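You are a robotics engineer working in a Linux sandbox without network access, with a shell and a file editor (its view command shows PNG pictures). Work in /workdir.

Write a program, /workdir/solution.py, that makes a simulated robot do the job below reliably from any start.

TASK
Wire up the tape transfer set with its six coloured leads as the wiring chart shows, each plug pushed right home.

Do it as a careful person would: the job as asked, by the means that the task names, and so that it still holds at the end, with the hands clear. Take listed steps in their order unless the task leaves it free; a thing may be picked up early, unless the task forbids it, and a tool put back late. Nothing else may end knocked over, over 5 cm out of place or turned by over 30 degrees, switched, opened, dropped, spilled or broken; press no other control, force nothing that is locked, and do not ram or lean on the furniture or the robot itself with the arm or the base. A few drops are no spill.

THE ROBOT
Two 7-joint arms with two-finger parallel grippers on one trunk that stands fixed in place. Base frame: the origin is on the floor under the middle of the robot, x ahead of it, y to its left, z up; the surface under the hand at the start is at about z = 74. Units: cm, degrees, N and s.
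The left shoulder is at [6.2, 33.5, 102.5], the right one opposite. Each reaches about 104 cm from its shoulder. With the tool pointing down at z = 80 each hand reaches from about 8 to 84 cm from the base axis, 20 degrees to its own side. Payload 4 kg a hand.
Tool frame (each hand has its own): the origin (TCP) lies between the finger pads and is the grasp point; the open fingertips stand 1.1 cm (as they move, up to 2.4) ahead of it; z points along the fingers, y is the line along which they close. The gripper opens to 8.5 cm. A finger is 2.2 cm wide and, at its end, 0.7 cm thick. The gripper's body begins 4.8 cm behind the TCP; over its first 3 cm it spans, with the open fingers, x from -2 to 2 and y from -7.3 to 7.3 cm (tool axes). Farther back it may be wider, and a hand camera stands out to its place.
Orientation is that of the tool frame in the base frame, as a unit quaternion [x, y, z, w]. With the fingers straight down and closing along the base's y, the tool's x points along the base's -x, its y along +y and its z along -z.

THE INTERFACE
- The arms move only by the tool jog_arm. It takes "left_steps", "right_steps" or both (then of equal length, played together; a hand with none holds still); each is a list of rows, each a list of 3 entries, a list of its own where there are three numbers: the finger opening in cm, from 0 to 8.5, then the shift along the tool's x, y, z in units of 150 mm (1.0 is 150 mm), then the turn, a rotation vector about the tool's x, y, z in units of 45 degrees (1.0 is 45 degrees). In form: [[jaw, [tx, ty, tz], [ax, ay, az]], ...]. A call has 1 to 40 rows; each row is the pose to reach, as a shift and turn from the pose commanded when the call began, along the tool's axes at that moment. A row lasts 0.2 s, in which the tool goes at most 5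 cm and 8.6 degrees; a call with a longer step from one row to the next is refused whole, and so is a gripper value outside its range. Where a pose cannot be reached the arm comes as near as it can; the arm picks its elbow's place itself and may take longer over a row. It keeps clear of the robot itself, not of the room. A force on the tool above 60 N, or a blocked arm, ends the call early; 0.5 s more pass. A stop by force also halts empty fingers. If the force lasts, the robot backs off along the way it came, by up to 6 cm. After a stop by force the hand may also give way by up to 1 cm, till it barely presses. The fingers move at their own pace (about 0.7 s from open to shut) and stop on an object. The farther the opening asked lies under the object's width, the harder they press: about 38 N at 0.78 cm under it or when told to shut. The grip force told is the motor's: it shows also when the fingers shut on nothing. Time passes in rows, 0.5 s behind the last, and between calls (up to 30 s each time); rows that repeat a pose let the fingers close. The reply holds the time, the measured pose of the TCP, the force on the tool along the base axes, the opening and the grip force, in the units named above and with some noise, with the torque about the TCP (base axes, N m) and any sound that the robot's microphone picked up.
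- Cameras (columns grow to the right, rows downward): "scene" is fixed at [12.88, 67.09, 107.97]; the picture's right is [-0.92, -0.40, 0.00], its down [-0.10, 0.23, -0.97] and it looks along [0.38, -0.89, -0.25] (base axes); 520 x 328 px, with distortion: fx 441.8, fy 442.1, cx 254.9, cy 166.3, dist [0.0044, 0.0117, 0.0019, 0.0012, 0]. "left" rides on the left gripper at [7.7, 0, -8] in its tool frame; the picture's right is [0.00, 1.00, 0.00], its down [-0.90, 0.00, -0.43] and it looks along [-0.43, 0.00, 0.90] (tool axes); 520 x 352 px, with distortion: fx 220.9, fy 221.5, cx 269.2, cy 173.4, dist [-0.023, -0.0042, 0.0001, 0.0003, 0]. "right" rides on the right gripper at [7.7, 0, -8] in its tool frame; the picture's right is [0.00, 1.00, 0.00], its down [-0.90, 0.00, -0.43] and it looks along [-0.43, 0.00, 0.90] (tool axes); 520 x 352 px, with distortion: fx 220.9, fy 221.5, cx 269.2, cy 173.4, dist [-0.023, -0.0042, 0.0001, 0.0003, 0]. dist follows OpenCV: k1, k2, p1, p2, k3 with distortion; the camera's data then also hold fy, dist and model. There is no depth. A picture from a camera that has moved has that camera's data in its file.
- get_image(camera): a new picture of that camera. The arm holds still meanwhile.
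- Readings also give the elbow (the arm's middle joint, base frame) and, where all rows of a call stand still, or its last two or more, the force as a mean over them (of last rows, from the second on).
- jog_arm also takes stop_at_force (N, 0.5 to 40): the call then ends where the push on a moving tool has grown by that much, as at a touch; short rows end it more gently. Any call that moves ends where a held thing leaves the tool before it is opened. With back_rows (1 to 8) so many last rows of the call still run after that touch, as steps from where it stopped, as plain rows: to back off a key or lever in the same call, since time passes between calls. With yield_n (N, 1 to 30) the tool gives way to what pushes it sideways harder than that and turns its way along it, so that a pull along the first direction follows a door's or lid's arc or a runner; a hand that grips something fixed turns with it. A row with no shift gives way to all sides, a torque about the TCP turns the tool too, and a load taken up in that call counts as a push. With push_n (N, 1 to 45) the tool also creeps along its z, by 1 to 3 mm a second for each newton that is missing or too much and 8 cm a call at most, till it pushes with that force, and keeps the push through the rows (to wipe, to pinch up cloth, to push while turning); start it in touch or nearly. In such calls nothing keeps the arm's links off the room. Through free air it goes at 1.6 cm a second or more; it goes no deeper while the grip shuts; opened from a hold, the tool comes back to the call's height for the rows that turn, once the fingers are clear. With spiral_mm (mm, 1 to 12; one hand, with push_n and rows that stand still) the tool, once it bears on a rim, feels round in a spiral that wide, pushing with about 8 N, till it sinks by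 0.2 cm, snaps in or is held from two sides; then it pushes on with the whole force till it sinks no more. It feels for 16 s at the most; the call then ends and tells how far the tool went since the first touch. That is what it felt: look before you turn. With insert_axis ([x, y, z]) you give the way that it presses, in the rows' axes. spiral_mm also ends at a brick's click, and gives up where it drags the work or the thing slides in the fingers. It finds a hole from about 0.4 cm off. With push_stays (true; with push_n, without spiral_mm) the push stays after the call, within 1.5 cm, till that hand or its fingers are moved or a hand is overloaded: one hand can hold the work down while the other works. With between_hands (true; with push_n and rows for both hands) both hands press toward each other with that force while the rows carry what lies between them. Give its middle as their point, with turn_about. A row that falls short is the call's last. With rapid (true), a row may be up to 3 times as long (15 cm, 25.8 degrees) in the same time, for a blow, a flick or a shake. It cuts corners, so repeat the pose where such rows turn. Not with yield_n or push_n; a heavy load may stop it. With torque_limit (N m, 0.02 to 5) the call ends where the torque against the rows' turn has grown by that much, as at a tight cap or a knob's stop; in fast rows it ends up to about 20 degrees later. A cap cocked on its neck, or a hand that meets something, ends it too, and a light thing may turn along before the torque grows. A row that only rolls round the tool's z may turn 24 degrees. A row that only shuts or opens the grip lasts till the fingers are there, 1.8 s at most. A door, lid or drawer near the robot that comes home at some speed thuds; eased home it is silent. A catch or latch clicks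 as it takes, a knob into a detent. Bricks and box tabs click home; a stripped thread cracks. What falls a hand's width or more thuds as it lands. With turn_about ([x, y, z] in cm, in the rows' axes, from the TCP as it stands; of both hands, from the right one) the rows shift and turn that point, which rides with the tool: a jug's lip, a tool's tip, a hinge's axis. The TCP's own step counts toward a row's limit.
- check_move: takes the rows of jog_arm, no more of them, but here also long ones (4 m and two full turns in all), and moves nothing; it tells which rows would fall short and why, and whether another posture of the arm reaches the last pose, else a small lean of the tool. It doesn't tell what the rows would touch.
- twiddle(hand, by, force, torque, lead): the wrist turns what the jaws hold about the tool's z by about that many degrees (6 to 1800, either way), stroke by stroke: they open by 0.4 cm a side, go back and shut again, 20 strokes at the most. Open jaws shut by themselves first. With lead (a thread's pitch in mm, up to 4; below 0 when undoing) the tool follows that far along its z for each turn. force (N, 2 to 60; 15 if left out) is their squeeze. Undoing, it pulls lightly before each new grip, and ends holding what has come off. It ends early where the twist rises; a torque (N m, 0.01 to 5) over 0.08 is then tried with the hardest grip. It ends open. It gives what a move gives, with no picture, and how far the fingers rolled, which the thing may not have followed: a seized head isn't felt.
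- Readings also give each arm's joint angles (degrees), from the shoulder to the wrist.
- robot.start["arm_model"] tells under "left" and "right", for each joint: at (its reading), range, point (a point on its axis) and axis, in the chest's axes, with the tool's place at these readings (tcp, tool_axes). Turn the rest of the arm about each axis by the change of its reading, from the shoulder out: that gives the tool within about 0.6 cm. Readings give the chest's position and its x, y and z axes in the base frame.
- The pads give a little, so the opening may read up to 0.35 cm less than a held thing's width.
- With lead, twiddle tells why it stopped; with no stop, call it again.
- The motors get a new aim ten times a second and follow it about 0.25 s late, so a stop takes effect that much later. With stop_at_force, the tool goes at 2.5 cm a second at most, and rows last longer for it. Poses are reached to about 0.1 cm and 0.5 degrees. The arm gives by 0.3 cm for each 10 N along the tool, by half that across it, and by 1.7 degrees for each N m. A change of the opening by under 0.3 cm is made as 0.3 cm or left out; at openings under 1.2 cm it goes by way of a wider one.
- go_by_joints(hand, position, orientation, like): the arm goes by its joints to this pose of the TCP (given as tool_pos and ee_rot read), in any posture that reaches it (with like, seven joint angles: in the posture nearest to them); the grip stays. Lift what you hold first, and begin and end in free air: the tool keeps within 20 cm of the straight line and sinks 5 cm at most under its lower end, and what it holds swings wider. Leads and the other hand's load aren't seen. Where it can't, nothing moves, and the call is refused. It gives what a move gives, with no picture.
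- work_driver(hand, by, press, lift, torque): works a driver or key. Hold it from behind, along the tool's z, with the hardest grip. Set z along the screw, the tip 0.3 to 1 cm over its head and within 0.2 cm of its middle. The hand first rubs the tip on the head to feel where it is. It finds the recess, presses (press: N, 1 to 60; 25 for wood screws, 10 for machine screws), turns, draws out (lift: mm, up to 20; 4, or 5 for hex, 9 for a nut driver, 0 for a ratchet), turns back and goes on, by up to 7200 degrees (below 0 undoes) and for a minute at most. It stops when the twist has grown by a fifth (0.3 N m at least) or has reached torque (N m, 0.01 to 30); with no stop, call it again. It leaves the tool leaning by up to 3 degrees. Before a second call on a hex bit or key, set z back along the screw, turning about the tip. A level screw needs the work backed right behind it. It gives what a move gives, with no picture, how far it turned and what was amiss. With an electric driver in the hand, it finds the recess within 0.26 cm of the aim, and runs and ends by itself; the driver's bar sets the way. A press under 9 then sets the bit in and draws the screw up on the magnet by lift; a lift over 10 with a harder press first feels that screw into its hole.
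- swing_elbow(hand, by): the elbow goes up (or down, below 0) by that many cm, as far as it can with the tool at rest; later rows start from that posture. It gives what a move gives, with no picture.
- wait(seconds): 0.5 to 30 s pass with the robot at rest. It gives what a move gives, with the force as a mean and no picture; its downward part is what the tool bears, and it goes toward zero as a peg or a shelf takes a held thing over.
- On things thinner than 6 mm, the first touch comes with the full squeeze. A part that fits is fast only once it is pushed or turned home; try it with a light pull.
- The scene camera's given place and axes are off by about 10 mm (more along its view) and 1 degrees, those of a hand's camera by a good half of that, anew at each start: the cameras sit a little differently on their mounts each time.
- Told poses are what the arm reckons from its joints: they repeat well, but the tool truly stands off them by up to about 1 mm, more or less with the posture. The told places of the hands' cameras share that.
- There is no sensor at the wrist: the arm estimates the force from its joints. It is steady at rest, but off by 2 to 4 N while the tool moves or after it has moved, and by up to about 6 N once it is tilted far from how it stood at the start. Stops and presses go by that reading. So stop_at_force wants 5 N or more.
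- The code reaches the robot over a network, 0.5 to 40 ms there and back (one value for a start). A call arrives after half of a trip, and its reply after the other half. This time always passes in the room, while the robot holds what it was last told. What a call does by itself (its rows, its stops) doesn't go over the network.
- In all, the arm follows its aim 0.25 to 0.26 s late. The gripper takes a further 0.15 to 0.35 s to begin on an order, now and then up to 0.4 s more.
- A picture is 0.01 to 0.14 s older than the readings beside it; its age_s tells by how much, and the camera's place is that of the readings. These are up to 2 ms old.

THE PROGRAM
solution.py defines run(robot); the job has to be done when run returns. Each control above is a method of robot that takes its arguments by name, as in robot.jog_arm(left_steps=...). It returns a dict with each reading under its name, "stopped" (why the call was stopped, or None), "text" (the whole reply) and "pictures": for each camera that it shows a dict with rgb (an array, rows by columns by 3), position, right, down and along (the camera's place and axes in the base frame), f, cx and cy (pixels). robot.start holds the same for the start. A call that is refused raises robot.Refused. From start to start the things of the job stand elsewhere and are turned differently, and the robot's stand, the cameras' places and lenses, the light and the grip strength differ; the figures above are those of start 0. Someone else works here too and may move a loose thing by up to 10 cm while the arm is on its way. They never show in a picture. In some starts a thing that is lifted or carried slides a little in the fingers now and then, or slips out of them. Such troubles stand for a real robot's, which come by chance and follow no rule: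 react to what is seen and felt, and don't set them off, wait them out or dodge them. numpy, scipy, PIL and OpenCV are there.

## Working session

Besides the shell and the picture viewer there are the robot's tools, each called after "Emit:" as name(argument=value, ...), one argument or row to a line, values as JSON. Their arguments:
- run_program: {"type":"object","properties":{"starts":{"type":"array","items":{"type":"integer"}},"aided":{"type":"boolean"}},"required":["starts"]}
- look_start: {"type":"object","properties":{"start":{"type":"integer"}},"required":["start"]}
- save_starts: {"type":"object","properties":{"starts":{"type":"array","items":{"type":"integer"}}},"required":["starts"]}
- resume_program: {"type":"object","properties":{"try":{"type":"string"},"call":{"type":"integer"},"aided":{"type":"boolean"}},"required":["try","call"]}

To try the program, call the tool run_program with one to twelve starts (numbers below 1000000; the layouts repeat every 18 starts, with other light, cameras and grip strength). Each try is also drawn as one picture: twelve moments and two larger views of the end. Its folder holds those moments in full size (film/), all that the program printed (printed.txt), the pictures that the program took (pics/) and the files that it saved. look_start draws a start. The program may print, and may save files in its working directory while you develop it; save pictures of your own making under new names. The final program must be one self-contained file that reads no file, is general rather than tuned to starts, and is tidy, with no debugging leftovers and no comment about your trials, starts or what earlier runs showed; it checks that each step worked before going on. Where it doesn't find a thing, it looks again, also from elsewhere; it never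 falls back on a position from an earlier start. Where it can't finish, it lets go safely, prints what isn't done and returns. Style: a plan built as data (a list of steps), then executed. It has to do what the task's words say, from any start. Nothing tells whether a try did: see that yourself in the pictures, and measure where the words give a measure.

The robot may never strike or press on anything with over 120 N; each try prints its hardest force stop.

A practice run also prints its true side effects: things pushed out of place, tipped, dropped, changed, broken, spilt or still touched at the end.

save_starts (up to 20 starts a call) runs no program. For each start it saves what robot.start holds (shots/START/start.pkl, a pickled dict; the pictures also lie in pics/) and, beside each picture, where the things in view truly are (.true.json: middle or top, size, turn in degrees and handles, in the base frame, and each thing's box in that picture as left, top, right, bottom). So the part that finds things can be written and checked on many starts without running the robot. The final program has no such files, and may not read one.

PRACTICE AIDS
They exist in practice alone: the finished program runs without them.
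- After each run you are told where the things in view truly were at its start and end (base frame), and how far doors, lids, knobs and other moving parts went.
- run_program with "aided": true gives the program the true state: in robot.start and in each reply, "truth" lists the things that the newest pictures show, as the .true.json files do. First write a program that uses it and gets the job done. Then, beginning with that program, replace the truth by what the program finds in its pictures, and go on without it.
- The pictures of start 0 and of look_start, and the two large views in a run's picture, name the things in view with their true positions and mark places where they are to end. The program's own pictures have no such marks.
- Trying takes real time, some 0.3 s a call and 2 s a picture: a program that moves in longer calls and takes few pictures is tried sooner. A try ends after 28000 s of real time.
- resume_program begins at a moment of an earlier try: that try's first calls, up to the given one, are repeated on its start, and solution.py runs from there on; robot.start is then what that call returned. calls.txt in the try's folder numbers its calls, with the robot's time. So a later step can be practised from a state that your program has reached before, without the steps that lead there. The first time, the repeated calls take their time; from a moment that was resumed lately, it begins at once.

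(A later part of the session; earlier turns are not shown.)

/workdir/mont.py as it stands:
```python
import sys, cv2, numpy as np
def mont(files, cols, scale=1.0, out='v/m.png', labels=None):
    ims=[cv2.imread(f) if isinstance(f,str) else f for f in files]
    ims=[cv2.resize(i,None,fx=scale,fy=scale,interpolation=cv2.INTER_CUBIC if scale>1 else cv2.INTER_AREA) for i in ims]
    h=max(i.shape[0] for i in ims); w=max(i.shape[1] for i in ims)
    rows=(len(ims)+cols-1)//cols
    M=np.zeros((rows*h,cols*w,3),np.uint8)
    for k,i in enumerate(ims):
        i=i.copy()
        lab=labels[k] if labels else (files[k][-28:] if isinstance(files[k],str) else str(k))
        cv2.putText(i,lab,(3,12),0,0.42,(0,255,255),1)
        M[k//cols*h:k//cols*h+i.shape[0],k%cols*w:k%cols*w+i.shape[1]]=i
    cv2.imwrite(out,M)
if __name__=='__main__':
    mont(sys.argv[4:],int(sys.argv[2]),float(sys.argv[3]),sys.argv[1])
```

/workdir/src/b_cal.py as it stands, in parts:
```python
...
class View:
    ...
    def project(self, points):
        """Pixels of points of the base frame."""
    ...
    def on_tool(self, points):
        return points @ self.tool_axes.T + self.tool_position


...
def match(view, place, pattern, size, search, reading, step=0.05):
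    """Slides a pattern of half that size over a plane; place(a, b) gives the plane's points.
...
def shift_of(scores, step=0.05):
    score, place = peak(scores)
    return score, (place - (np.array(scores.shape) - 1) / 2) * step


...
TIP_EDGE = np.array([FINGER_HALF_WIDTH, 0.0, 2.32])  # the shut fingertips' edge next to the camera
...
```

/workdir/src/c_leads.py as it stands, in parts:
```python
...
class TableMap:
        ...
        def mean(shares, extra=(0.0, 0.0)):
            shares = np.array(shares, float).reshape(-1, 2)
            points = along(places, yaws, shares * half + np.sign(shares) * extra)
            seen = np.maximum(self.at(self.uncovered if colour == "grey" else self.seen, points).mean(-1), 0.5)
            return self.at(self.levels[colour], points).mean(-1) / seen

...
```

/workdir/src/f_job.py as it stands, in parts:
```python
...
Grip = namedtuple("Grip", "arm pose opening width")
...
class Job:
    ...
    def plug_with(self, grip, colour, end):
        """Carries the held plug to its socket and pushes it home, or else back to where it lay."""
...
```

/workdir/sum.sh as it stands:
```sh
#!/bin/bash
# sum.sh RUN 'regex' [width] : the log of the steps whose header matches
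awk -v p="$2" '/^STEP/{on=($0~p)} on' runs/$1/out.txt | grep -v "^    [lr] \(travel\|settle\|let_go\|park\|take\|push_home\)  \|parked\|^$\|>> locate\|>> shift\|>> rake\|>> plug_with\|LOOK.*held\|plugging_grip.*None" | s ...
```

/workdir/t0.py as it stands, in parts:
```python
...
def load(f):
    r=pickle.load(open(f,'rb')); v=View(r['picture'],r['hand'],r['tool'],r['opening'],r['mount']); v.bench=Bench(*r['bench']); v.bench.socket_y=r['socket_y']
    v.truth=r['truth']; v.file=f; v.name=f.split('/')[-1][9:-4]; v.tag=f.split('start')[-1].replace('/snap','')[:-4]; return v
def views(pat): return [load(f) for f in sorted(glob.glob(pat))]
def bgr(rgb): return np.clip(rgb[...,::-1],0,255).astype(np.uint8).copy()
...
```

View /workdir/v/m.png

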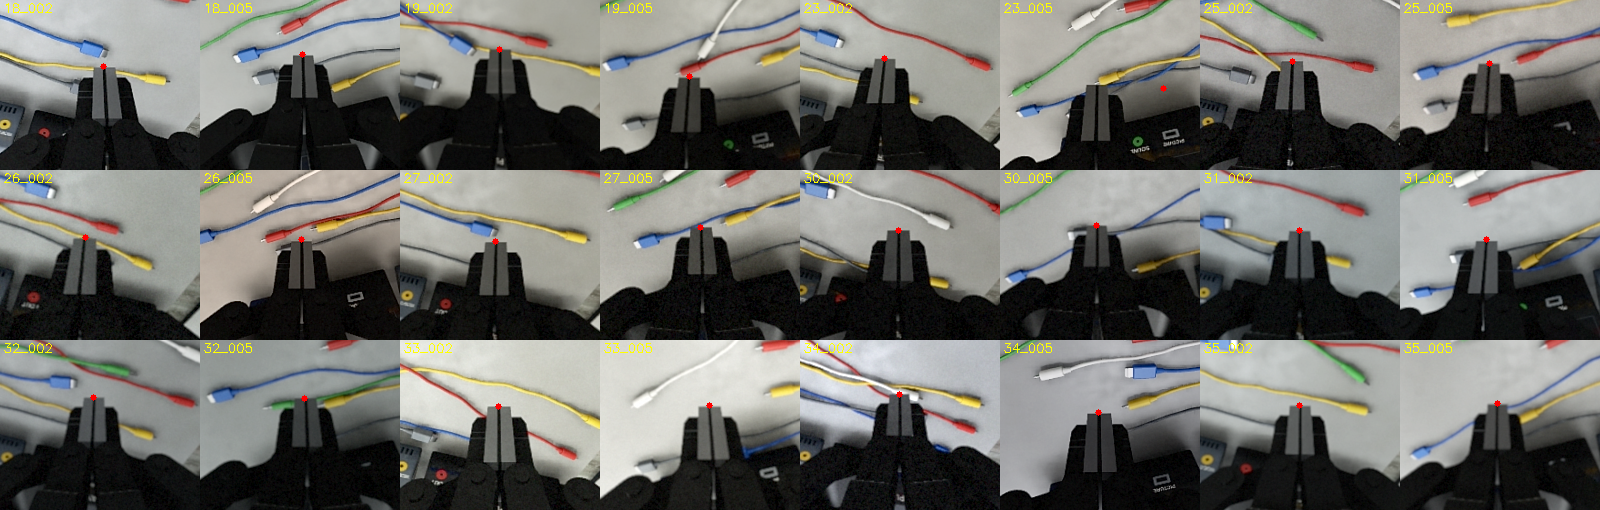

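```bash
cd /workdir && cat > /tmp/tt.py <<'E'
from t0 import *
import copy
ims=[];lab=[]
for d in sorted(glob.glob('runs/016*')+glob.glob('runs/013*')):
    A=[load(f) for f in sorted(glob.glob(d+'/snap_00[0-7]*')) if 'fingertip' not in f]
    for h in('left','right'):
        V=[v for v in A if v.hand==h and v.opening<.1]
        v=copy.copy(V[0]); v.mount=np.zeros(6); v.rgb=np.max([u.rgb for u in V],0)
        def place(a, b): return v.on_tool(TIP_EDGE + np.stack([0 * a, a, b - 0.6], -1))
        def outline(a, b): return 1.0 - ((abs(a) < 0.55) & (b < 0.6) | (abs(a) < 1.12) & (b < -0.25))
        def o2(a, b): return np.where((abs(a) < 0.55) & (b < 0.6), 0.3*(abs(a)>0.06), outline(a,b))
        out=[]
        for o in(outline,o2):
            s=match(v, place, o, (1.5, 1.2), 3.0, lambda rgb: rgb.mean(-1)); b,sh=shift_of(s); out+=[round(b,2),sh]
            c=np.unravel_index(s.argmax(),s.shape); s[max(c[0]-16,0):c[0]+17]=0; out+=[round(s.max(),2)]
        print(d[-2:],h[0],len(V),*out)
        im=bgr(255*(v.rgb/255)**.7); p=v.project(v.on_tool(TIP_EDGE+np.r_[0,sh])); cv2.circle(im,(int(p[0]),int(p[1])),2,(0,0,255),-1)
        ims.append(im[160:280,190:350]); lab.append(d[-2:]+h[0])
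mont(ims,8,1,'v/m.png',lab)
E
PYTHONPATH=. python /tmp/tt.py | head -24
```

```text
Traceback (most recent call last):
  File "/tmp/tt.py", line 1, in <module>
    from t0 import *
  File "/workdir/t0.py", line 2, in <module>
    exec(''.join(open(f).read() for f in sorted(glob.glob('src/*.py'))))
    ~~~~^^^^^^^^^^^^^^^^^^^^^^^^^^^^^^^^^^^^^^^^^^^^^^^^^^^^^^^^^^^^^^^^
  File "<string>", line 11, in <module>
ModuleNotFoundError: No module named 'cv2'
```

View /workdir/v/m.png

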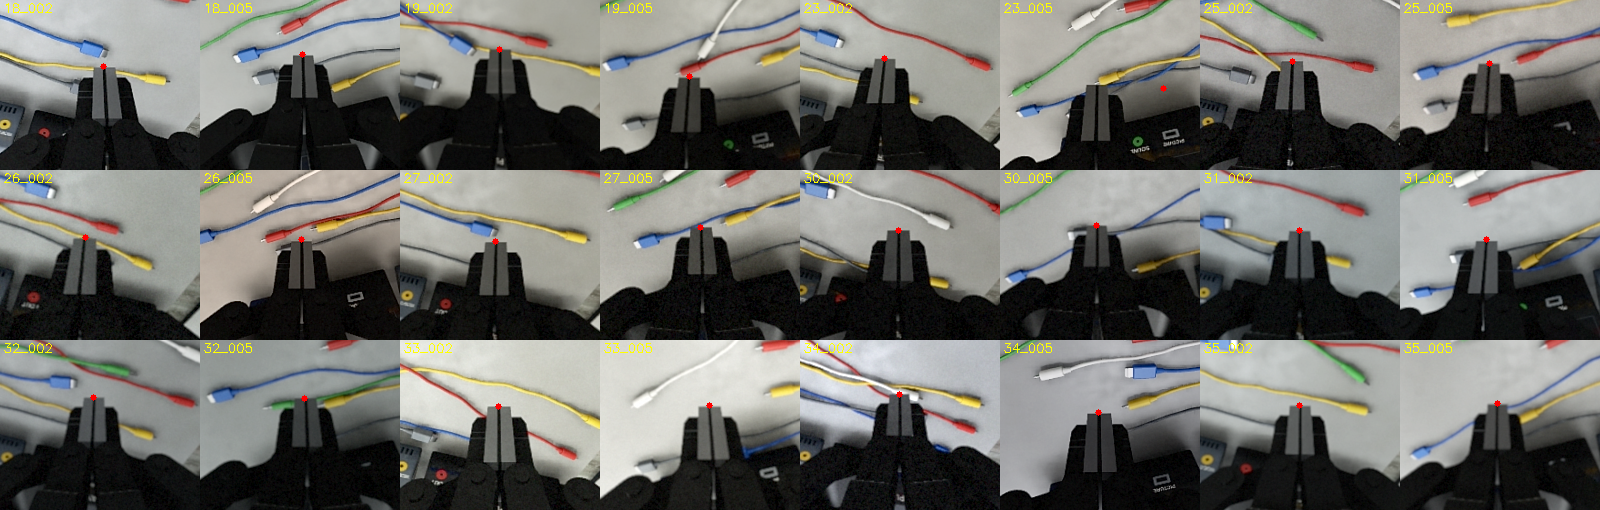

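```bash
cd /workdir && cp /tmp/tt.py tt.py && python tt.py | head -24
```

```text
18 l 3 0.71 [ 0.13 -0.54] 0.63 0.78 [ 0.13 -0.56] 0.66
18 r 3 0.9 [0.22 0.55] 0.56 0.94 [0.22 0.54] 0.56
20 l 3 0.83 [ 0.55 -0.65] 0.62 0.87 [ 0.55 -0.65] 0.67
20 r 3 0.81 [-0.29 -0.97] 0.61 0.85 [-0.28 -0.97] 0.65
22 l 3 0.83 [-0.13 -0.74] 0.55 0.88 [-0.13 -0.75] 0.56
22 r 3 0.81 [-0.35  0.92] 0.67 0.86 [-0.35  0.9 ] 0.67
30 l 3 0.92 [ 0.07 -0.13] 0.64 0.94 [ 0.07 -0.15] 0.66
30 r 3 0.9 [-0.14  0.78] 0.6 0.93 [-0.14  0.76] 0.6
18 l 3 0.71 [ 0.13 -0.54] 0.63 0.78 [ 0.13 -0.56] 0.67
18 r 3 0.9 [0.22 0.51] 0.56 0.94 [0.22 0.5 ] 0.55
19 l 3 0.71 [-0.05  1.5 ] 0.69 0.72 [-0.05  1.44] 0.69
19 r 3 0.91 [-0.55 -1.42] 0.57 0.92 [-0.56 -1.43] 0.57
23 l 3 0.82 [-0.92  0.24] 0.49 0.87 [-0.92  0.23] 0.48
23 r 3 0.9 [-0.15 -1.9 ] 0.5 0.92 [-0.14 -1.9 ] 0.53
25 l 3 0.81 [-0.52 -0.08] 0.47 0.87 [-0.52 -0.1 ] 0.46
25 r 3 0.88 [-0.46 -0.19] 0.62 0.93 [-0.46 -0.21] 0.65
26 l 3 0.76 [-0.8  -0.83] 0.49 0.8 [-0.8  -0.85] 0.49
26 r 3 0.79 [ 0.14 -0.88] 0.56 0.81 [ 0.14 -0.88] 0.61
27 l 3 0.84 [-0.05 -1.09] 0.49 0.87 [-0.05 -1.09] 0.47
27 r 3 0.85 [0.04 0.57] 0.5 0.89 [0.03 0.55] 0.51
30 l 3 0.92 [ 0.07 -0.1 ] 0.65 0.93 [ 0.07 -0.12] 0.67
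30 r 3 0.9 [-0.12  0.8 ] 0.6 0.93 [-0.12  0.77] 0.6
31 l 3 0.82 [0.05 0.21] 0.64 0.87 [0.04 0.19] 0.68
31 r 3 0.81 [-0.72 -0.86] 0.6 0.85 [-0.72 -0.87] 0.64
```

View /workdir/v/m.png

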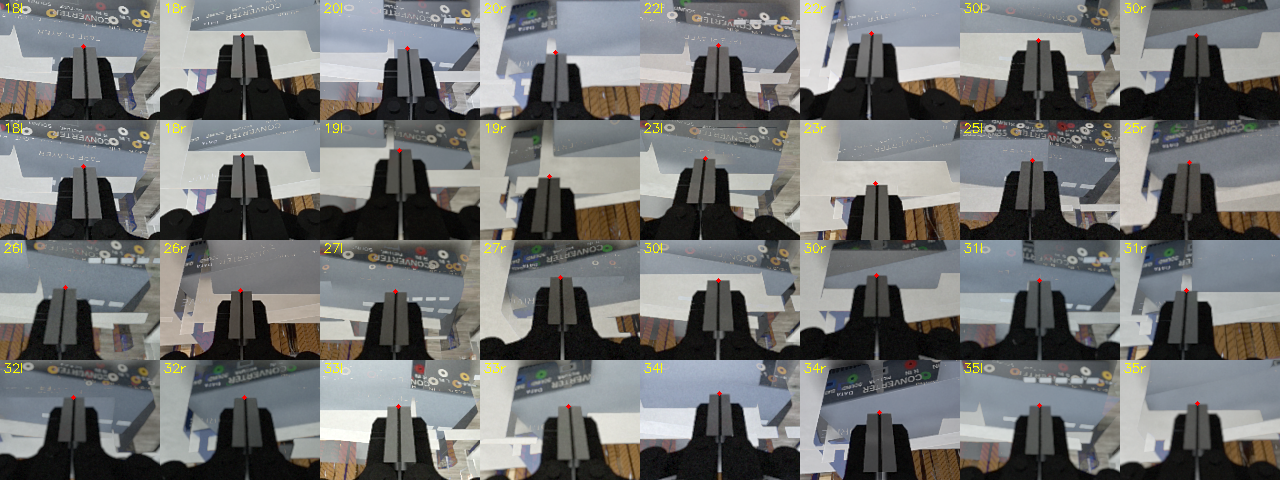

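```bash
cd /workdir && ./sum.sh 016_start27 'plug_in blue left' 230 | grep -v loose_plugs | head -40
```

```text
STEP plug_in blue left n=0 t 598.3
 < locate [blue, left] -> Plug(blue, [-12.4 -27.73], 82.52, 0.65)
AGAIN plug_in blue left 0 took 17
STEP plug_in blue left n=1 t 672.2
 < locate [blue, left] -> Plug(blue, [-12.42 -27.7 ], 82.39, 0.62)
 hindrance [Plug(blue, [-12.42 -27.7 ], 82.39, 0.62)] -> nothing
 carrying_grip [Plug(blue, [-12.42 -27.7 ], 82.39, 0.62), left, 0.00] -> Grip(left, [-12.41 -27.67 76.53 82.39 -8. 0. ], 2.65, 1.65)
 cord_grip [Plug(blue, [-12.42 -27.7 ], 82.39, 0.62), 0] -> Grip(left, [-12.83 -31.12 76.61 262.39 16. 0. ], 1.50, 0.45)
 plugging_grip [Plug(blue, [-17. -24.7], 52.39, 0.62), left] -> Grip(right, [-17.39 -25.21 76.53 52.39 8. 0. ], 2.65, 1.65)
 plugging_grip [Plug(blue, [-15. -24.7], 52.39, 0.62), left] -> Grip(right, [-15.39 -25.21 76.53 52.39 8. 0. ], 2.65, 1.65)
 laying_pose [Plug(blue, [-12.42 -27.7 ], 82.39, 0.62), Grip(left, [-12.41 -27.67 76.53 82.39 -8. 0. ], 2.65, 1.65), [-12.42 -27.7 ]] -> [-15.98 -24.68 76.53 52.39 -8. 0. ]
L93  aim_at [Grip(left, [-12.41 -27.67 76.53 82.39 -8. 0. ], 2.65, 1.65), Plug(blue, [-12.42 -27.7 ], 82.39, 0.62)] -> Grip(left, [-12.22 -27.63 76.53 82.94 -8. 0. ], 2.65, 1.65)
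 take [Grip(left, [-12.22 -27.63 76.53 82.94 -8. 0. ], 2.65, 1.65)] -> True
 l shift [-15.98 -24.68 79.03 52.39 -8. 0. ] e [-0.02 -0.03 0.04 0.12 -0.21 -0.04] F [1.5 -2.5 0.6] w 1.68 q t 709.1
 l lay_down [-15.98 -24.68 76.68 52.39 -8. 0. ] e [-0.04 0.03 -0.08 0.22 -0.2 -0.03] F [0.3 -1. 2.3] w 1.68 q t 710.8
 < shift [Plug(blue, [-12.42 -27.7 ], 82.39, 0.62), [-12.42 -27.7 ], 1] -> None
AGAIN plug_in blue left 1 took 43
STEP plug_in blue left n=2 t 714.9
 < locate [blue, left] -> Plug(blue, [-16.07 -24.5 ], 63.68, 0.90)
 plugging_grip [Plug(blue, [-16.07 -24.5 ], 63.68, 0.90), left] -> Grip(right, [-16.35 -25.07 76.53 63.68 8. 0. ], 2.65, 1.65)
 hindrance [Plug(blue, [-16.07 -24.5 ], 63.68, 0.90)] -> nothing
L96  aim_at [Grip(right, [-16.35 -25.07 76.53 63.68 8. 0. ], 2.65, 1.65), Plug(blue, [-16.07 -24.5 ], 63.68, 0.90)] -> Grip(right, [-16.4 -25.01 76.53 65.24 8. 0. ], 2.65, 1.65)
 r take FAIL [-16.4 -25.01 78.03 65.24 8. 0. ] e [-0.05 -0.1 0.02 -0.35 -0.23 -0.19] F [-0.6 0.5 1. ] w 2.67 q [-22 61 -65 106 66 53 173] t 745.7
 r settle FAIL [-16.4 -25.01 78.03 65.24 8. 0. ] e [0.07 -0.01 0.05 -350.66 0.49 0.16] F [0.5 0.7 0. ] w 2.67 q [-25 86 -95 105 86 85 175] t 748.1
 r settle FAIL [-16.4 -25.01 78.03 65.24 8. 0. ] e [0.04 -0.14 -0.03 -350.09 0.15 0.24] F [0.5 0.8 0.5] w 2.67 q [-22 98 -108 105 94 102 175] t 749.2
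 r take FAIL [-16.4 -25.01 77.08 65.24 8. 0. ] e [0.06 -0.15 0.94 -350.09 0.08 0.14] F [0.6 0.7 0.4] w 2.67 q [-22 98 -108 105 94 102 175] t 749.9
 r take FAIL [-16.4 -25.01 76.33 65.24 8. 0. ] e [0.05 -0.15 1.69 -350.09 0.08 0.14] F [0.6 0.7 0.4] w 2.67 q [-22 98 -108 105 94 102 175] t 750.6
 r take FAIL [-16.4 -25.01 76.98 65.24 8. 0. ] e [0.05 -0.14 1.03 -350.09 0.08 0.14] F [0.6 0.8 0.4] w 2.67 q [-22 98 -108 105 94 102 175] t 751.3
 take [Grip(right, [-16.4 -25.01 76.53 65.24 8. 0. ], 2.65, 1.65)] -> False
AGAIN plug_in blue left 2 took 43
STEP plug_in blue left n=3 t 757.5
 r travel FAIL [-11.58 -24.5 98.74 -0. -2. 0. ] e [-4.79 -0.72 -14.74 -283.86 10.15 0.17] F [0.7 -1. 0.5] w 0.0 q [-21 94 -116 102 89 108 175] t 758.5
 r park FAIL [-16.37 -25.22 100. -283.86 8.15 0.17] e [-0.14 0.14 -0.97 -0.43 0.11 -0.2 ] F [1. -0.6 0.6] w 0.0 q [-16 79 -126 90 78 118 175] t 759.9
 < locate [blue, left] -> Plug(blue, [-16.09 -24.52], 63.70, 0.92)
 plugging_grip [Plug(blue, [-16.09 -24.52], 63.70, 0.92), left] -> Grip(right, [-16.37 -25.09 76.53 63.7 8. 0. ], 2.65, 1.65)
 hindrance [Plug(blue, [-16.09 -24.52], 63.70, 0.92)] -> nothing
L99  aim_at [Grip(right, [-16.37 -25.09 76.53 63.7 8. 0. ], 2.65, 1.65), Plug(blue, [-16.09 -24.52], 63.70, 0.92)] -> Grip(right, [-16.39 -25. 76.53 64.96 8. 0. ], 2.65, 1.65)
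 r settle FAIL [-16.39 -25. 78.03 64.96 8. 0. ] e [0.03 0.04 0.04 -359.64 0.05 0.01] F [0.3 -0.3 0.6] w 2.67 q [-22 61 -66 106 66 54 173] t 791.1
 r settle FAIL [-16.39 -25. 78.03 64.96 8. 0. ] e [0.03 0.03 0. -349.81 0.08 0.14] F [-0.4 -0.2 0.6] w 2.67 q [-25 87 -96 104 86 87 176] t 792.6
 r take FAIL [-16.39 -25. 77.08 64.96 8. 0. ] e [0.03 0.04 0.94 -349.4 0.15 0.21] F [-1.1 0.4 0.9] w 2.67 q [-24 92 -102 104 89 94 176] t 793.4
```

```bash
cd /workdir && grep -n "FAIL" runs/016_start{30,33,34,35}/out.txt | grep -v "rake FAIL" | sed 's/  */ /g' | cut -c10-330; grep FAIL runs/016_start27/out.txt | awk '{print $2}' | sort | uniq -c
```

```text
start30/out.txt:1233: r lay_down FAIL [-16.28 -60.91 76.79 -71.85 24. 0. ] e [-0.08 0.04 0.27 -0.22 -0.04 0.03] F [0.2 0.7 1. ] w 2.0 q [ 74 64 77 140 106 -38 -16] stopped in row 3 (right hand): the force on the tool changed by as much as was asked; the commanded pose now lies on the row's line, as far along as the tool
start33/out.txt:1105: l take FAIL [-13.52 -28.77 77.34 105.85 -0.11 -0.23] e [0. 0. 0. 0. 0. 0.] F [-0.4 0.1 0. ] w 0.2 q [49 48 5 88 -5 44 32] stops so far: 1, the hardest at 94 N stopped in row 1 (left hand): the force on the tool passed its limit at 94 N (the readings are from after the stop); the commanded pose is n
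start33/out.txt:1224: l lay_down FAIL [-14.79 -31.46 76.68 21.31 8. 0. ] e [-0. -0.16 0.66 -0.16 0.26 -0.14] F [-1.1 -1.1 2. ] w 2.04 q [51 48 -5 88 17 43 92] stops so far: 1, the hardest at 94 N stopped in row 4 (left hand): the force on the tool changed by as much as was asked; the commanded pose now lies on the row's
start33/out.txt:1376: r lay_down FAIL [-28.53 -39.45 76.79 -99.77 24. 0. ] e [-0.03 -0.27 1.57 0.06 0.34 0.02] F [ 1.3 -1.1 2.7] w 0.95 q [ 89 52 59 122 146 -52 -109] stops so far: 1, the hardest at 94 N stopped in row 2 (right hand): the force on the tool changed by as much as was asked; the commanded pose now lies on 
start33/out.txt:1445: r plug_with FAIL [ -29.73 -39.95 78.69 -140.84 24. 0. ] e [ 3.67 -0.9 4.05 96.98 0.19 -0.1 ] F [ 1. 0.6 -1. ] w 0.95 q [102 38 63 137 159 -25 -70] stops so far: 1, the hardest at 94 N t 1329.9
start33/out.txt:1446: r lay_down FAIL [-26.06 -40.85 76.79 -43.86 24.19 -0.1 ] e [ 0.06 -0.02 1.4 0.14 -0.12 -0.07] F [-0.2 -1.7 4.4] w 0.95 q [ 93 43 50 138 151 -15 -66] stops so far: 1, the hardest at 94 N stopped in row 6 (right hand): the force on the tool changed by as much as was asked; the commanded pose now lies
start34/out.txt:667: r push_home FAIL [ -2.58 -12.62 80.37 -0.21 8.14 0.1 ] e [ 0.02 0.01 -0.05 0.04 -0.35 -0.32] F [ 0.5 0.5 -1.4] w 0.0 q [ 47 60 -2 53 9 62 128] stopped in row 3 (right hand): the held thing left the tool; the commanded pose is now the measured one t 607.7
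      8 park
      1 plug_with
     22 settle
     25 take
      9 travel
```

```bash
cd /workdir && sed -n 1090,1110p runs/016_start33/out.txt | grep -v "plugging_grip" | sed 's/  */ /g' | cut -c1-420; echo; sed -n 645,675p runs/016_start34/out.txt | sed 's/  */ /g' | cut -c1-150
```

```text
 hindrance [Plug(grey, [-14.25 -28.4 ], 104.47, 0.84)] -> cord
>> shift [Plug(grey, [-14.25 -28.4 ], 104.47, 0.84), [-14.25 -28.4 ], 1]
 hindrance [Plug(grey, [-14.25 -28.4 ], 104.47, 0.84)] -> cord
 carrying_grip [Plug(grey, [-14.25 -28.4 ], 104.47, 0.84), left, 0.45] -> Grip(left, [-14.17 -28.69 76.85 104.47 0. 0. ], 3.00, 2.00)
 cord_grip [Plug(grey, [-14.25 -28.4 ], 104.47, 0.84), 0] -> Grip(left, [-12.69 -34.09 76.4 104.47 0. 0. ], 1.50, 0.45)
 laying_pose [Plug(grey, [-14.25 -28.4 ], 104.47, 0.84), Grip(left, [-14.17 -28.69 76.85 104.47 0. 0. ], 3.00, 2.00), [-14.25 -28.4 ]] -> [-19.93 -27.69 76.85 104.47 0. 0. ]
 l travel [-14.17 -28.69 82.85 104.47 0. 0. ] e [ 0.05 -0.03 0.13 0.24 -0.14 0.18] F [0.4 2.5 2.5] w 2.99 q t 988.8
 LOOK 129 aim_at
 aim_at [Grip(left, [-14.17 -28.69 76.85 104.47 0. 0. ], 3.00, 2.00), Plug(grey, [-14.25 -28.4 ], 104.47, 0.84)] -> Grip(left, [-13.84 -28.76 76.85 105.36 0. 0. ], 3.00, 2.00)
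 l take [-13.84 -28.76 78.35 105.36 0. 0. ] e [0.04 0.04 0.05 0.24 0.11 0.23] F [0.7 0.9 0.6] w 2.99 q t 990.2
 l take [-13.84 -28.76 77.4 105.36 0. 0. ] e [ 0.03 -0.04 0.05 0.17 0.04 0.32] F [0. 0. 0.3] w 2.99 q t 991.3
 l take [-13.84 -28.76 76.65 105.36 0. 0. ] e [ 0.03 -0.06 0.07 0.17 0.11 0.23] F [-0.9 0.5 1.5] w 2.99 q t 992.6
 l take [-13.84 -28.76 76.9 105.36 0. 0. ] e [ 0.03 -0.08 0.08 0.17 0.04 0.32] F [ 0.4 -0.6 1.1] w 2.99 q t 993.6
 l take FAIL [-13.52 -28.77 77.34 105.85 -0.11 -0.23] e [0. 0. 0. 0. 0. 0.] F [-0.4 0.1 0. ] w 0.2 q [49 48 5 88 -5 44 32] stops so far: 1, the hardest at 94 N stopped in row 1 (left hand): the force on the tool passed its limit at 94 N (the readings are from after the stop); the commanded pose is now the measured one t 994.7
 l let_go [-13.52 -28.77 77.34 105.85 -0.11 -0.23] e [ 0.02 -0.01 0.11 0. -0.09 -0.07] F [1.6 0.2 0.6] w 2.99 q stops so far: 1, the hardest at 94 N t 996.4
 l let_go [-13.52 -28.77 83.34 105.85 -0.11 -0.23] e [ 0.06 -0.02 0.14 0. -0.25 -0.05] F [0.7 0.8 1.2] w 2.99 q stops so far: 1, the hardest at 94 N t 997.7
 l let_go [-13.52 -28.77 83.34 105.85 -0.11 -0.23] e [ 0.06 -0.02 0.13 0. -0.25 -0.05] F [0.6 0.8 1.3] w 0.0 q stops so far: 1, the hardest at 94 N t 999.6
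 take [Grip(left, [-13.84 -28.76 76.85 105.36 0. 0. ], 3.00, 2.00)] -> False
 < shift [Plug(grey, [-14.25 -28.4 ], 104.47, 0.84), [-14.25 -28.4 ], 1] -> None

 loose_plugs [., yellow, right] -> [Plug(yellow, [-10.32 -36.01], -90.00, 0.50)]
 r travel [ -8.62 -34.01 86. -0. 0. 0. ] e [-0.06 -0.05 0.06 -0.15 -0.11 -0.11] F [ 0.7 0.9 -1.3] w 0.0 q t 583.3
 LOOK 74 map_from
 loose_plugs [., yellow, right] -> [Plug(yellow, [-10.31 -36.17], -96.91, 0.75)]
 < locate [yellow, right] -> Plug(yellow, [-10.31 -36.17], -96.91, 0.75)
 plugging_grip [Plug(yellow, [-10.31 -36.17], -96.91, 0.75), right] -> Grip(right, [-10.23 -35.54 76.53 -96.91 8. 0. ], 2.20, 1.20)
 hindrance [Plug(yellow, [-10.31 -36.17], -96.91, 0.75)] -> cord
 r travel [-10.23 -35.54 82.53 -96.91 8. 0. ] e [-0.05 -0.04 0.05 -0.1 0.03 0.25] F [ 0.4 0.8 -2.6] w 2.2 q t 587.8
 LOOK 75 aim_at
 aim_at [Grip(right, [-10.23 -35.54 76.53 -96.91 8. 0. ], 2.20, 1.20), Plug(yellow, [-10.31 -36.17], -96.91, 0.75)] -> Grip(right, [-10.28 -35.58 76.5
 r take [-10.28 -35.58 78.03 -95.62 8. 0. ] e [-0.05 0.02 -0.02 -0.35 0.2 0.02] F [ 0. 1.3 -1.6] w 2.2 q t 589.3
 r take [-10.28 -35.58 77.08 -95.62 8. 0. ] e [-0.05 0.01 0.01 -0.35 0.2 0.02] F [ 0.7 1.4 -0.9] w 2.2 q t 590.4
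 r take [-10.28 -35.58 76.33 -95.62 8. 0. ] e [ 0.08 0.04 0.5 -0.33 -0.14 0.32] F [ 0.2 -0.1 8. ] w 2.2 q t 591.8
 r take [-10.28 -35.58 76.88 -95.62 8. 0. ] e [-0. 0. 0.05 -0.35 0.12 -0.07] F [1.7 1.1 1.2] w 2.2 q t 592.9
 r take [-10.28 -35.58 76.88 -95.62 8. 0. ] e [ 0.01 0. 0.09 -0.34 0.11 0.1 ] F [2. 0.1 0.8] w 1.2 q t 595.0
 take [Grip(right, [-10.28 -35.58 76.53 -95.62 8. 0. ], 2.20, 1.20)] -> True
>> plug_with [Grip(right, [-10.28 -35.58 76.53 -95.62 8. 0. ], 2.20, 1.20), yellow, right]
 r plug_with [ -3.93 -12.6 82.57 0. 8. 0. ] e [ 0.01 -0.03 0.05 -0.15 0.26 0.12] F [ 1.2 1.2 -1. ] w 1.2 q t 603.2
 r plug_with [ -3.43 -12.6 80.37 0. 8. 0. ] e [ 0.01 -0.03 0.1 -0.26 0.26 0.13] F [ 0.6 0.5 -2.6] w 1.2 q t 604.6
 r settle [ -3.43 -12.6 80.37 0. 8. 0. ] e [ 0.02 -0.01 -0.03 0.3 -0.2 -0.14] F [ 0.8 1.7 -1.3] w 1.2 q t 605.5
 LOOK 76 held
 r push_home [ -2.83 -12.6 80.37 0. 8. 0. ] e [-0.03 0.01 -0.1 0.3 -0.2 -0.14] F [ 0. 1.1 -1.2] w 1.2 q t 606.9
 r push_home FAIL [ -2.58 -12.62 80.37 -0.21 8.14 0.1 ] e [ 0.02 0.01 -0.05 0.04 -0.35 -0.32] F [ 0.5 0.5 -1.4] w 0.0 q [ 47 60 -2 53 9 62 128] stoppe
 push_home [right, [ -2.93 -12.6 80.37 0. 8. 0. ], 0.90] -> False
 r plug_with [ -3.93 -12.6 80.37 0. 8. 0. ] e [-0.01 0.01 0.05 -0.17 -0.2 -0.22] F [ 1.4 0.9 -2.3] w 0.0 q t 609.2
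 r let_go [ -3.93 -12.6 80.37 0. 8. 0. ] e [-0.01 -0. 0.06 -0.26 0.15 0.13] F [ 2.2 1.7 -3. ] w 2.2 q t 610.7
 r let_go [ -3.93 -12.6 86.37 0. 8. 0. ] e [-0.06 -0.02 -0.01 -0.15 -0.09 0.01] F [ 1.2 1.2 -1.4] w 2.2 q t 612.1
 r let_go [ -3.93 -12.6 86.37 0. 8. 0. ] e [-0.05 -0.02 -0.02 -0.15 0.02 0.01] F [ 1.3 1.2 -1.2] w 0.0 q t 613.6
 < plug_with [Grip(right, [-10.28 -35.58 76.53 -95.62 8. 0. ], 2.20, 1.20), yellow, right] -> False
AGAIN plug_in yellow right 4 took 35
```

```bash
cd /workdir && ./sum.sh 016_start33 'pull_aside blue' 200 | grep -v loose_plugs | head -24; ./sum.sh 016_start33 'plug_in blue right' 200 | grep "locate\|AGAIN\|hindr\|take\|aim_at" | head -30
```

```text
STEP pull_aside blue n=0 t 74.1
 < locate [blue, right] -> Plug(blue, [-1. -44.28], -84.97, 0.98)
 hindrance [Plug(blue, [-1. -44.28], -84.97, 0.98)] -> nothing
 carrying_grip [Plug(blue, [-1. -44.28], -84.97, 0.98), right, 0.00] -> None
 cord_grip [Plug(blue, [-1. -44.28], -84.97, 0.98), 0] -> None
 < shift [Plug(blue, [-1. -44.28], -84.97, 0.98), [-12. -76.], 0] -> None
AGAIN pull_aside blue 0 took 5
STEP pull_aside blue n=1 t 193.9
 < locate [blue, right] -> Plug(blue, [-1.03 -44.29], -84.96, 0.97)
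 hindrance [Plug(blue, [-1.03 -44.29], -84.96, 0.97)] -> nothing
 carrying_grip [Plug(blue, [-1.03 -44.29], -84.96, 0.97), right, 0.00] -> None
 cord_grip [Plug(blue, [-1.03 -44.29], -84.96, 0.97), 0] -> None
 r rake [-2.13 -31.93 78.54 -90. 0. 20. ] e [-0.09 0.03 -0.13 0.5 0.5 -0.21] F [1.1 0.7 1.8] w 0.0 q t 205.0
 r rake FAIL [-2.13 -31.93 76.54 -90. 0. 20. ] e [-0.12 0.07 0.68 -0.06 -0.34 0.36] F [-0.6 -0. 3. ] w 0.0 q [34 43 2 107 35 16 24] stopped in row 7 (right hand): the force on the tool changed by as m
 r rake [-13.12 -31.85 77.22 -90.06 -0.34 20.36] e [0.06 -0.1 -0.03 0.17 0.03 -0.16] F [1.1 1.6 1.6] w 0.0 q t 214.4
 r rake [-12.62 -31.85 83.22 -90.06 -0.34 20.36] e [0.14 -0.13 0.06 0. 0. -0.16] F [1. 1.4 -0.2] w 0.0 q t 215.9
 < rake [Plug(blue, [-1.03 -44.29], -84.96, 0.97), 0] -> None
 < shift [Plug(blue, [-1.03 -44.29], -84.96, 0.97), [-12. -76.], 1] -> None
AGAIN pull_aside blue 1 took 22
STEP pull_aside blue n=2 t 215.9
 < locate [blue, right] -> Plug(blue, [-1. -44.29], -84.91, 0.99)
 hindrance [Plug(blue, [-1. -44.29], -84.91, 0.99)] -> nothing
 carrying_grip [Plug(blue, [-1. -44.29], -84.91, 0.99), right, 0.00] -> None
 cord_grip [Plug(blue, [-1. -44.29], -84.91, 0.99), 0] -> None
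 < locate [blue, right] -> Plug(blue, [-0.91 -43.78], 95.39, 0.67)
AGAIN plug_in blue right 0 took 6
 < locate [blue, right] -> None
AGAIN plug_in blue right 1 took 70
 < locate [blue, right] -> None
AGAIN plug_in blue right 2 took 66
 < locate [blue, right] -> None
AGAIN plug_in blue right 3 took 66
 < locate [blue, right] -> None
AGAIN plug_in blue right 4 took 64
 < locate [blue, right] -> None
AGAIN plug_in blue right 5 took 64
```

```bash
cd /workdir && grep -A8 "STEP plug_in blue right n=0" runs/016_start33/out.txt | grep LOOK; grep -A8 "STEP pull_aside blue n=0" runs/016_start33/out.txt | grep LOOK; python - <<'E'
from t0 import *
import re,subprocess
L=open('runs/016_start33/out.txt').read()
def looks(step): 
    s=L[L.index(step):]; return re.findall(r'LOOK (\d+)',s)[:2]
n=looks('STEP pull_aside blue n=0')[1:]+looks('STEP plug_in blue right n=0')+['128','129']
V=[views('runs/016_start33/snap_%03d*'%int(k))[0] for k in n]+views('runs/016_start34/snap_075*')
mont([bgr(255*(v.rgb/255)**.75) for v in V],3,1,'v/m.png',[v.tag for v in V])
E
```

```text
  LOOK 157 map_from
  LOOK 158 map_from
  LOOK 16 map_from
  LOOK 17 map_from
```

View /workdir/v/m.png

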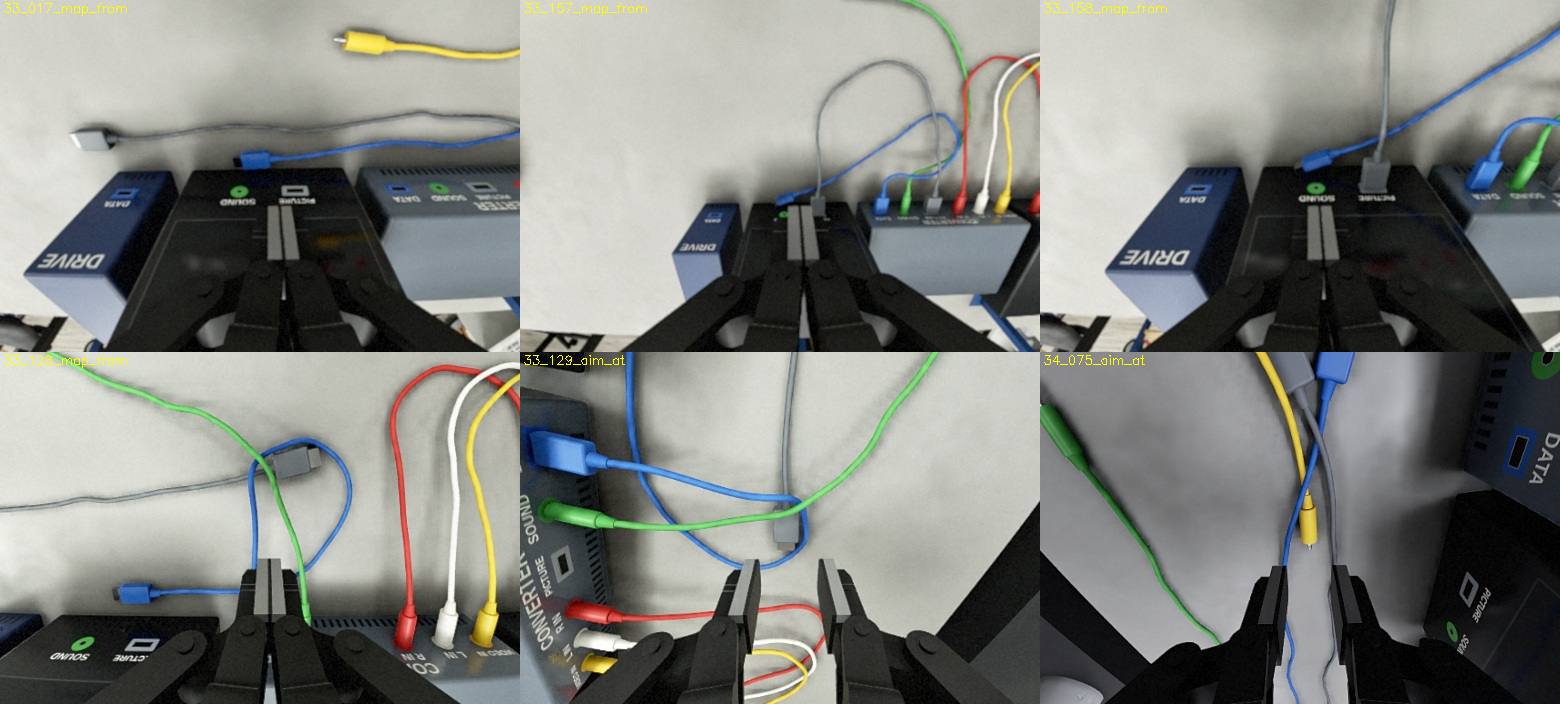

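```bash
cd /workdir && cat > shifts.py <<'E'
import re,sys,glob
for d in sorted(glob.glob('runs/%s*'%sys.argv[1])):
    if d[-2:] in sys.argv[2:]: continue
    seq={}
    for b in open(d+'/out.txt').read().split('\nSTEP ')[1:]:
        h=b.split('\n')[0].split(); key=' '.join(h[:-3]); n=h[-3][2:]
        if h[0] not in('plug_in','pull_aside','draw_out'): continue
        loc=re.search(r'< locate .*-> (.*)',b); loc=loc and loc.group(1)
        if not loc: continue
        m=re.search(r'\[\s*(\S+)\s+(\S+)\s*\], (\S+), (\S+)\)',loc); s='%s:'%n+('(%.0f,%.0f,%.0f)'%tuple(float(x) for x in m.groups()[:3]) if m else 'None')
        hi=re.search(r'hindrance.*-> (\w+)',b); s+=hi.group(1)[0] if hi else ''
        t=re.search(r'take \[Grip.*, (\S+)\)\] -> (\w+)',b)
        if '>> rake' in b: s+='Rake'
        elif re.search(r'aim_at.*-> None',b): s+='Aim-'
        elif t: s+=('P' if '>> shift' not in b else 'C' if t.group(1)=='0.45' else 'B')+('+' if t.group(2)=='True' else '-')
        if re.search(r'< plug_with.*False',b): s+='PUSH-'
        seq.setdefault(key,[]).append(s)
    for k,v in seq.items():
        real=[x for x in v if x[-1] not in 'ncm)']
        if len(real)>(2 if k[:4]=='plug' else 1) or any('-' in re.sub(r'\(.*?\)','',x) or 'None' in x or 'Rake' in x for x in v): print(d.split('start')[1],k.replace('plug_in ',''),*v)
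E
python shifts.py 016 23 | cut -c1-330
```

```text
18 pull_aside green 0:(-18,-65,-86)cB- 1:(-18,-65,-87)cB+ 2:(-21,-76,-87)
19 green right 0:(-25,-62,-97) 1:(-25,-62,-97)nB+ 2:(-25,-59,-75)nB+ 3:(-17,-59,-59)nP+
25 yellow right 0:(-21,-40,-96)c 1:(-21,-40,-96)cB+ 2:(-16,-38,-76)cB+ 3:(-19,-37,-91)cB+ 4:(-27,-34,-106)nP+
27 pull_aside grey 0:(-4,-50,-86)n 1:(-4,-50,-89)mRake 2:(-14,-49,-102)cB+ 3:(-9,-74,-86)
27 blue left 0:(-12,-28,83) 1:(-12,-28,82)nB+ 2:(-16,-24,64)nP- 3:(-16,-25,64)nP- 4:(-16,-24,65)nP- 5:(-16,-24,65)nP- 6:(-16,-24,65)nP- 7:(-16,-24,65)nP- 8:(-16,-24,64)nP- 9:(-16,-24,65)nP-
27 grey left 0:(-8,-25,83) 1:(-8,-25,87)nB+ 2:(-12,-25,66)nB+ 3:(-21,-21,87)nP+
27 grey right 0:(-11,-64,-66)m 1:(-11,-64,-69)mC+ 2:(-15,-61,-82)nP+PUSH- 3:(-14,-61,-72)nP+
30 draw_out yellow 0:(-5,7,90)n 1:(-5,7,90)nRake 2:(-13,7,102)
30 yellow right 0:(-3,-36,-61) 1:(-3,-36,-61)nC- 2:(-3,-36,-59)cC+ 3:(-11,-28,-49)mB- 4:(-10,-28,-47)mP- 5:(-10,-28,-48)mC+ 6:(-17,-30,-60)nP+
30 red right 0:(-26,-38,-91)nP+PUSH- 1:(-26,-37,-82)nP+
30 grey right 0:(-14,-64,-81)c 1:(-16,-62,-73)nP+PUSH- 2:(-16,-61,-70)nP+
31 grey right 0:(-13,-64,-78)nP+PUSH- 1:(-13,-64,-75)nP+
32 pull_aside grey 0:(-3,-50,-86)n 1:(-3,-50,-86)nRake 2:(-13,-50,-95)cB+ 3:(-8,-75,-81)
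33 pull_aside grey 0:(-4,-59,-91)n 1:(-4,-60,-90)nRake 2:(-13,-59,-92)nB+ 3:(-13,-76,-93)
33 pull_aside blue 0:(-1,-44,-85)n 1:(-1,-44,-85)nRake 2:(-1,-44,-85)nRake 3:(-1,-44,-85)nRake 4:(-1,-44,-85)nRake 5:(-1,-44,-85)nRake 6:(-1,-44,-85)nRake 7:(-1,-44,-85)nRake 8:(-1,-44,-85)nRake 9:(-1,-44,-85)nRake
33 draw_out blue 0:(-4,4,89)n 1:(-4,4,89)nRake 2:(-7,2,53)cRake 3:(-8,2,61)
33 grey left 0:(-14,-28,105)c 1:(-14,-28,104)cB- 2:(-8,-27,72)mC+ 3:(-15,-31,17)mB- 4:(-14,-31,20)cP+PUSH- 5:(-14,-31,14)nP+
33 green right 0:(-29,-41,-100)nP+PUSH- 1:(-31,-40,-142)nP+PUSH- 2:(-26,-42,-62)nP+
33 blue right 0:(-1,-44,95) 1:None 2:None 3:None 4:None 5:None
34 yellow right 0:(-12,-38,-78)c 1:(-12,-38,-77)cB+ 2:(-8,-38,-80)cB+ 3:(-14,-38,-91)cC+ 4:(-10,-36,-97)cP+PUSH- 5:(-3,-15,14)cRake 6:(-7,-15,19)cB+ 7:(-9,-13,37)nP+
34 blue right 0:(-16,-17,-22)m 1:(-16,-17,-22)mC+ 2:(-20,-18,20)cB+ 3:(-21,-21,27)nP+PUSH- 4:(-21,-21,20)nP+
35 pull_aside grey 0:(-3,-51,-87)n 1:(-3,-51,-87)nRake 2:(-3,-51,-87)nRake 3:(-3,-51,-85)nRake 4:(-3,-51,-85)cRake 5:(-9,-50,-66)nB+ 6:(-17,-76,-96)
35 red right 0:(-17,-36,-66)c 1:(-17,-36,-66)cB+ 2:(-24,-39,-90)cB+ 3:(-22,-41,-90)nP+
35 grey left 0:(-11,-28,82)c 1:(-11,-28,84)mC+ 2:(-13,-26,63)cB+ 3:(-14,-22,59)nP+
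```

```bash
cd /workdir && cat > pushes.py <<'E'
import re,sys,glob,numpy as np
for d in sorted(glob.glob('runs/%s*'%sys.argv[1])):
    for b in open(d+'/out.txt').read().split('\nSTEP ')[1:]:
        if '< plug_with' not in b: continue
        ok=not re.search(r'< plug_with.*False',b)
        if ok and len(sys.argv)<3: continue
        L=b.split('\n'); h=L[0].split()
        num=lambda s:[float(x) for x in s.split()]
        rows=lambda nm:[(num(m.group(1)),num(m.group(2)),num(m.group(3)),float(m.group(4)),l) for l in L for m in [re.search(nm+r' +(?:FAIL )?\[(.*?)\] e \[(.*?)\] F \[(.*?)\] w (\S+)',l)] if m]
        T=rows('take'); P=rows('push_home'); look=re.findall(r'LOOK (\d+) (?:held|aim_at)',b)
        print(d.split('start')[1],*h[1:4],'ok' if ok else 'BAD',L[-2][-4:],'L',*look,'rise',T[2][1][2],'w',T[-1][3],'|',' '.join('%.2f:%.0f,%.0f,%.0f'%(p[0][0]+p[1][0]-P[0][0][0]+.1,*p[2]) for p in P),'w',P[-1][3] if P else '', 'p%.1f'%P[-1][1][4] if P else '')
E
python pushes.py 016 | cut -c1-260
```

```text
27 grey right n=2 BAD k 26 L 149 rise 0.12 w 2.0 |  w  
30 red right n=0 BAD k 66 L 62 63 rise 0.19 w 1.18 | 0.13:1,1,1 0.30:-1,-1,-0 0.46:-4,-2,2 0.53:-5,-3,1 0.64:-8,-1,3 0.66:-11,-2,5 0.70:-14,-2,4 0.72:-17,-2,6 0.78:-18,-2,5 0.81:-22,-2,5 0.83:-24,-1,5 0.86:-28,-3,6 1.11:-26,-0,4 1.12:-29,-1,5 1.14:-32,-2,5 w 1
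30 grey right n=1 BAD k 60 L 125 126 rise 0.15 w 2.0 | 0.10:1,0,3 0.34:1,-1,4 0.34:-4,-1,5 0.35:-7,-1,6 0.36:-12,-1,5 0.35:-17,-2,7 0.37:-18,-0,4 0.37:-23,-2,6 0.37:-28,-1,6 0.38:-29,-2,4 0.58:-32,-1,7 w 2.0 p-2.8
31 grey right n=0 BAD k 57 L 91 92 rise 0.17 w 1.99 | -0.07:-5,3,2 -0.08:-8,1,2 -0.06:-13,2,5 -0.06:-16,3,4 -0.06:-21,2,7 -0.05:-23,1,6 -0.05:-26,2,4 -0.05:-29,2,5 0.02:-32,2,4 w 1.99 p-2.7
33 grey left n=4 BAD k 46 L 139 140 rise 0.56 w 2.01 | 0.11:-1,-0,2 0.29:-3,2,3 0.30:-7,3,5 0.37:-8,4,4 0.54:-9,4,3 0.52:-12,4,4 0.53:-17,4,5 0.54:-20,4,6 0.55:-24,4,5 0.57:-27,4,4 0.58:-30,5,4 0.59:-33,4,4 w 2.01 p-3.0
33 green right n=0 BAD k 74 L 155 156 rise 0.22 w 0.95 | 0.08:0,1,-1 0.14:-3,1,-0 0.15:-8,1,1 0.16:-10,-0,-0 0.21:-13,2,-1 0.25:-15,1,-1 0.28:-18,1,-2 0.36:-20,2,-4 0.43:-22,2,-3 0.59:-23,1,-4 2.14:-6,1,-2 w 1.0 p-0.9
33 green right n=1 BAD k 72 L 164 165 rise 0.2 w 1.0 | 0.09:-0,1,-0 0.40:-0,0,-0 0.63:-0,-0,0 0.68:-3,0,1 0.70:-7,0,1 0.70:-11,1,2 0.70:-15,1,2 0.73:-18,1,2 0.71:-21,0,1 0.77:-24,0,1 0.82:-27,1,0 1.05:-25,2,-4 1.78:-17,3,-6 2.16:-16,1,-5 w 0.95 p-1.5
34 yellow right n=4 BAD k 35 L 75 76 rise 0.5 w 1.2 | 0.07:0,1,-1 0.37:0,0,-1 w 0.0 p-0.3
34 blue right n=3 BAD k 54 L 153 154 rise 0.21 w 1.68 | 0.10:0,1,-1 0.24:-2,0,-1 0.25:-6,1,-0 0.24:-9,0,0 0.25:-14,1,1 0.26:-18,2,0 0.26:-23,3,2 0.27:-25,3,1 0.30:-30,3,0 0.39:-31,3,0 w 1.68 p-3.2
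```

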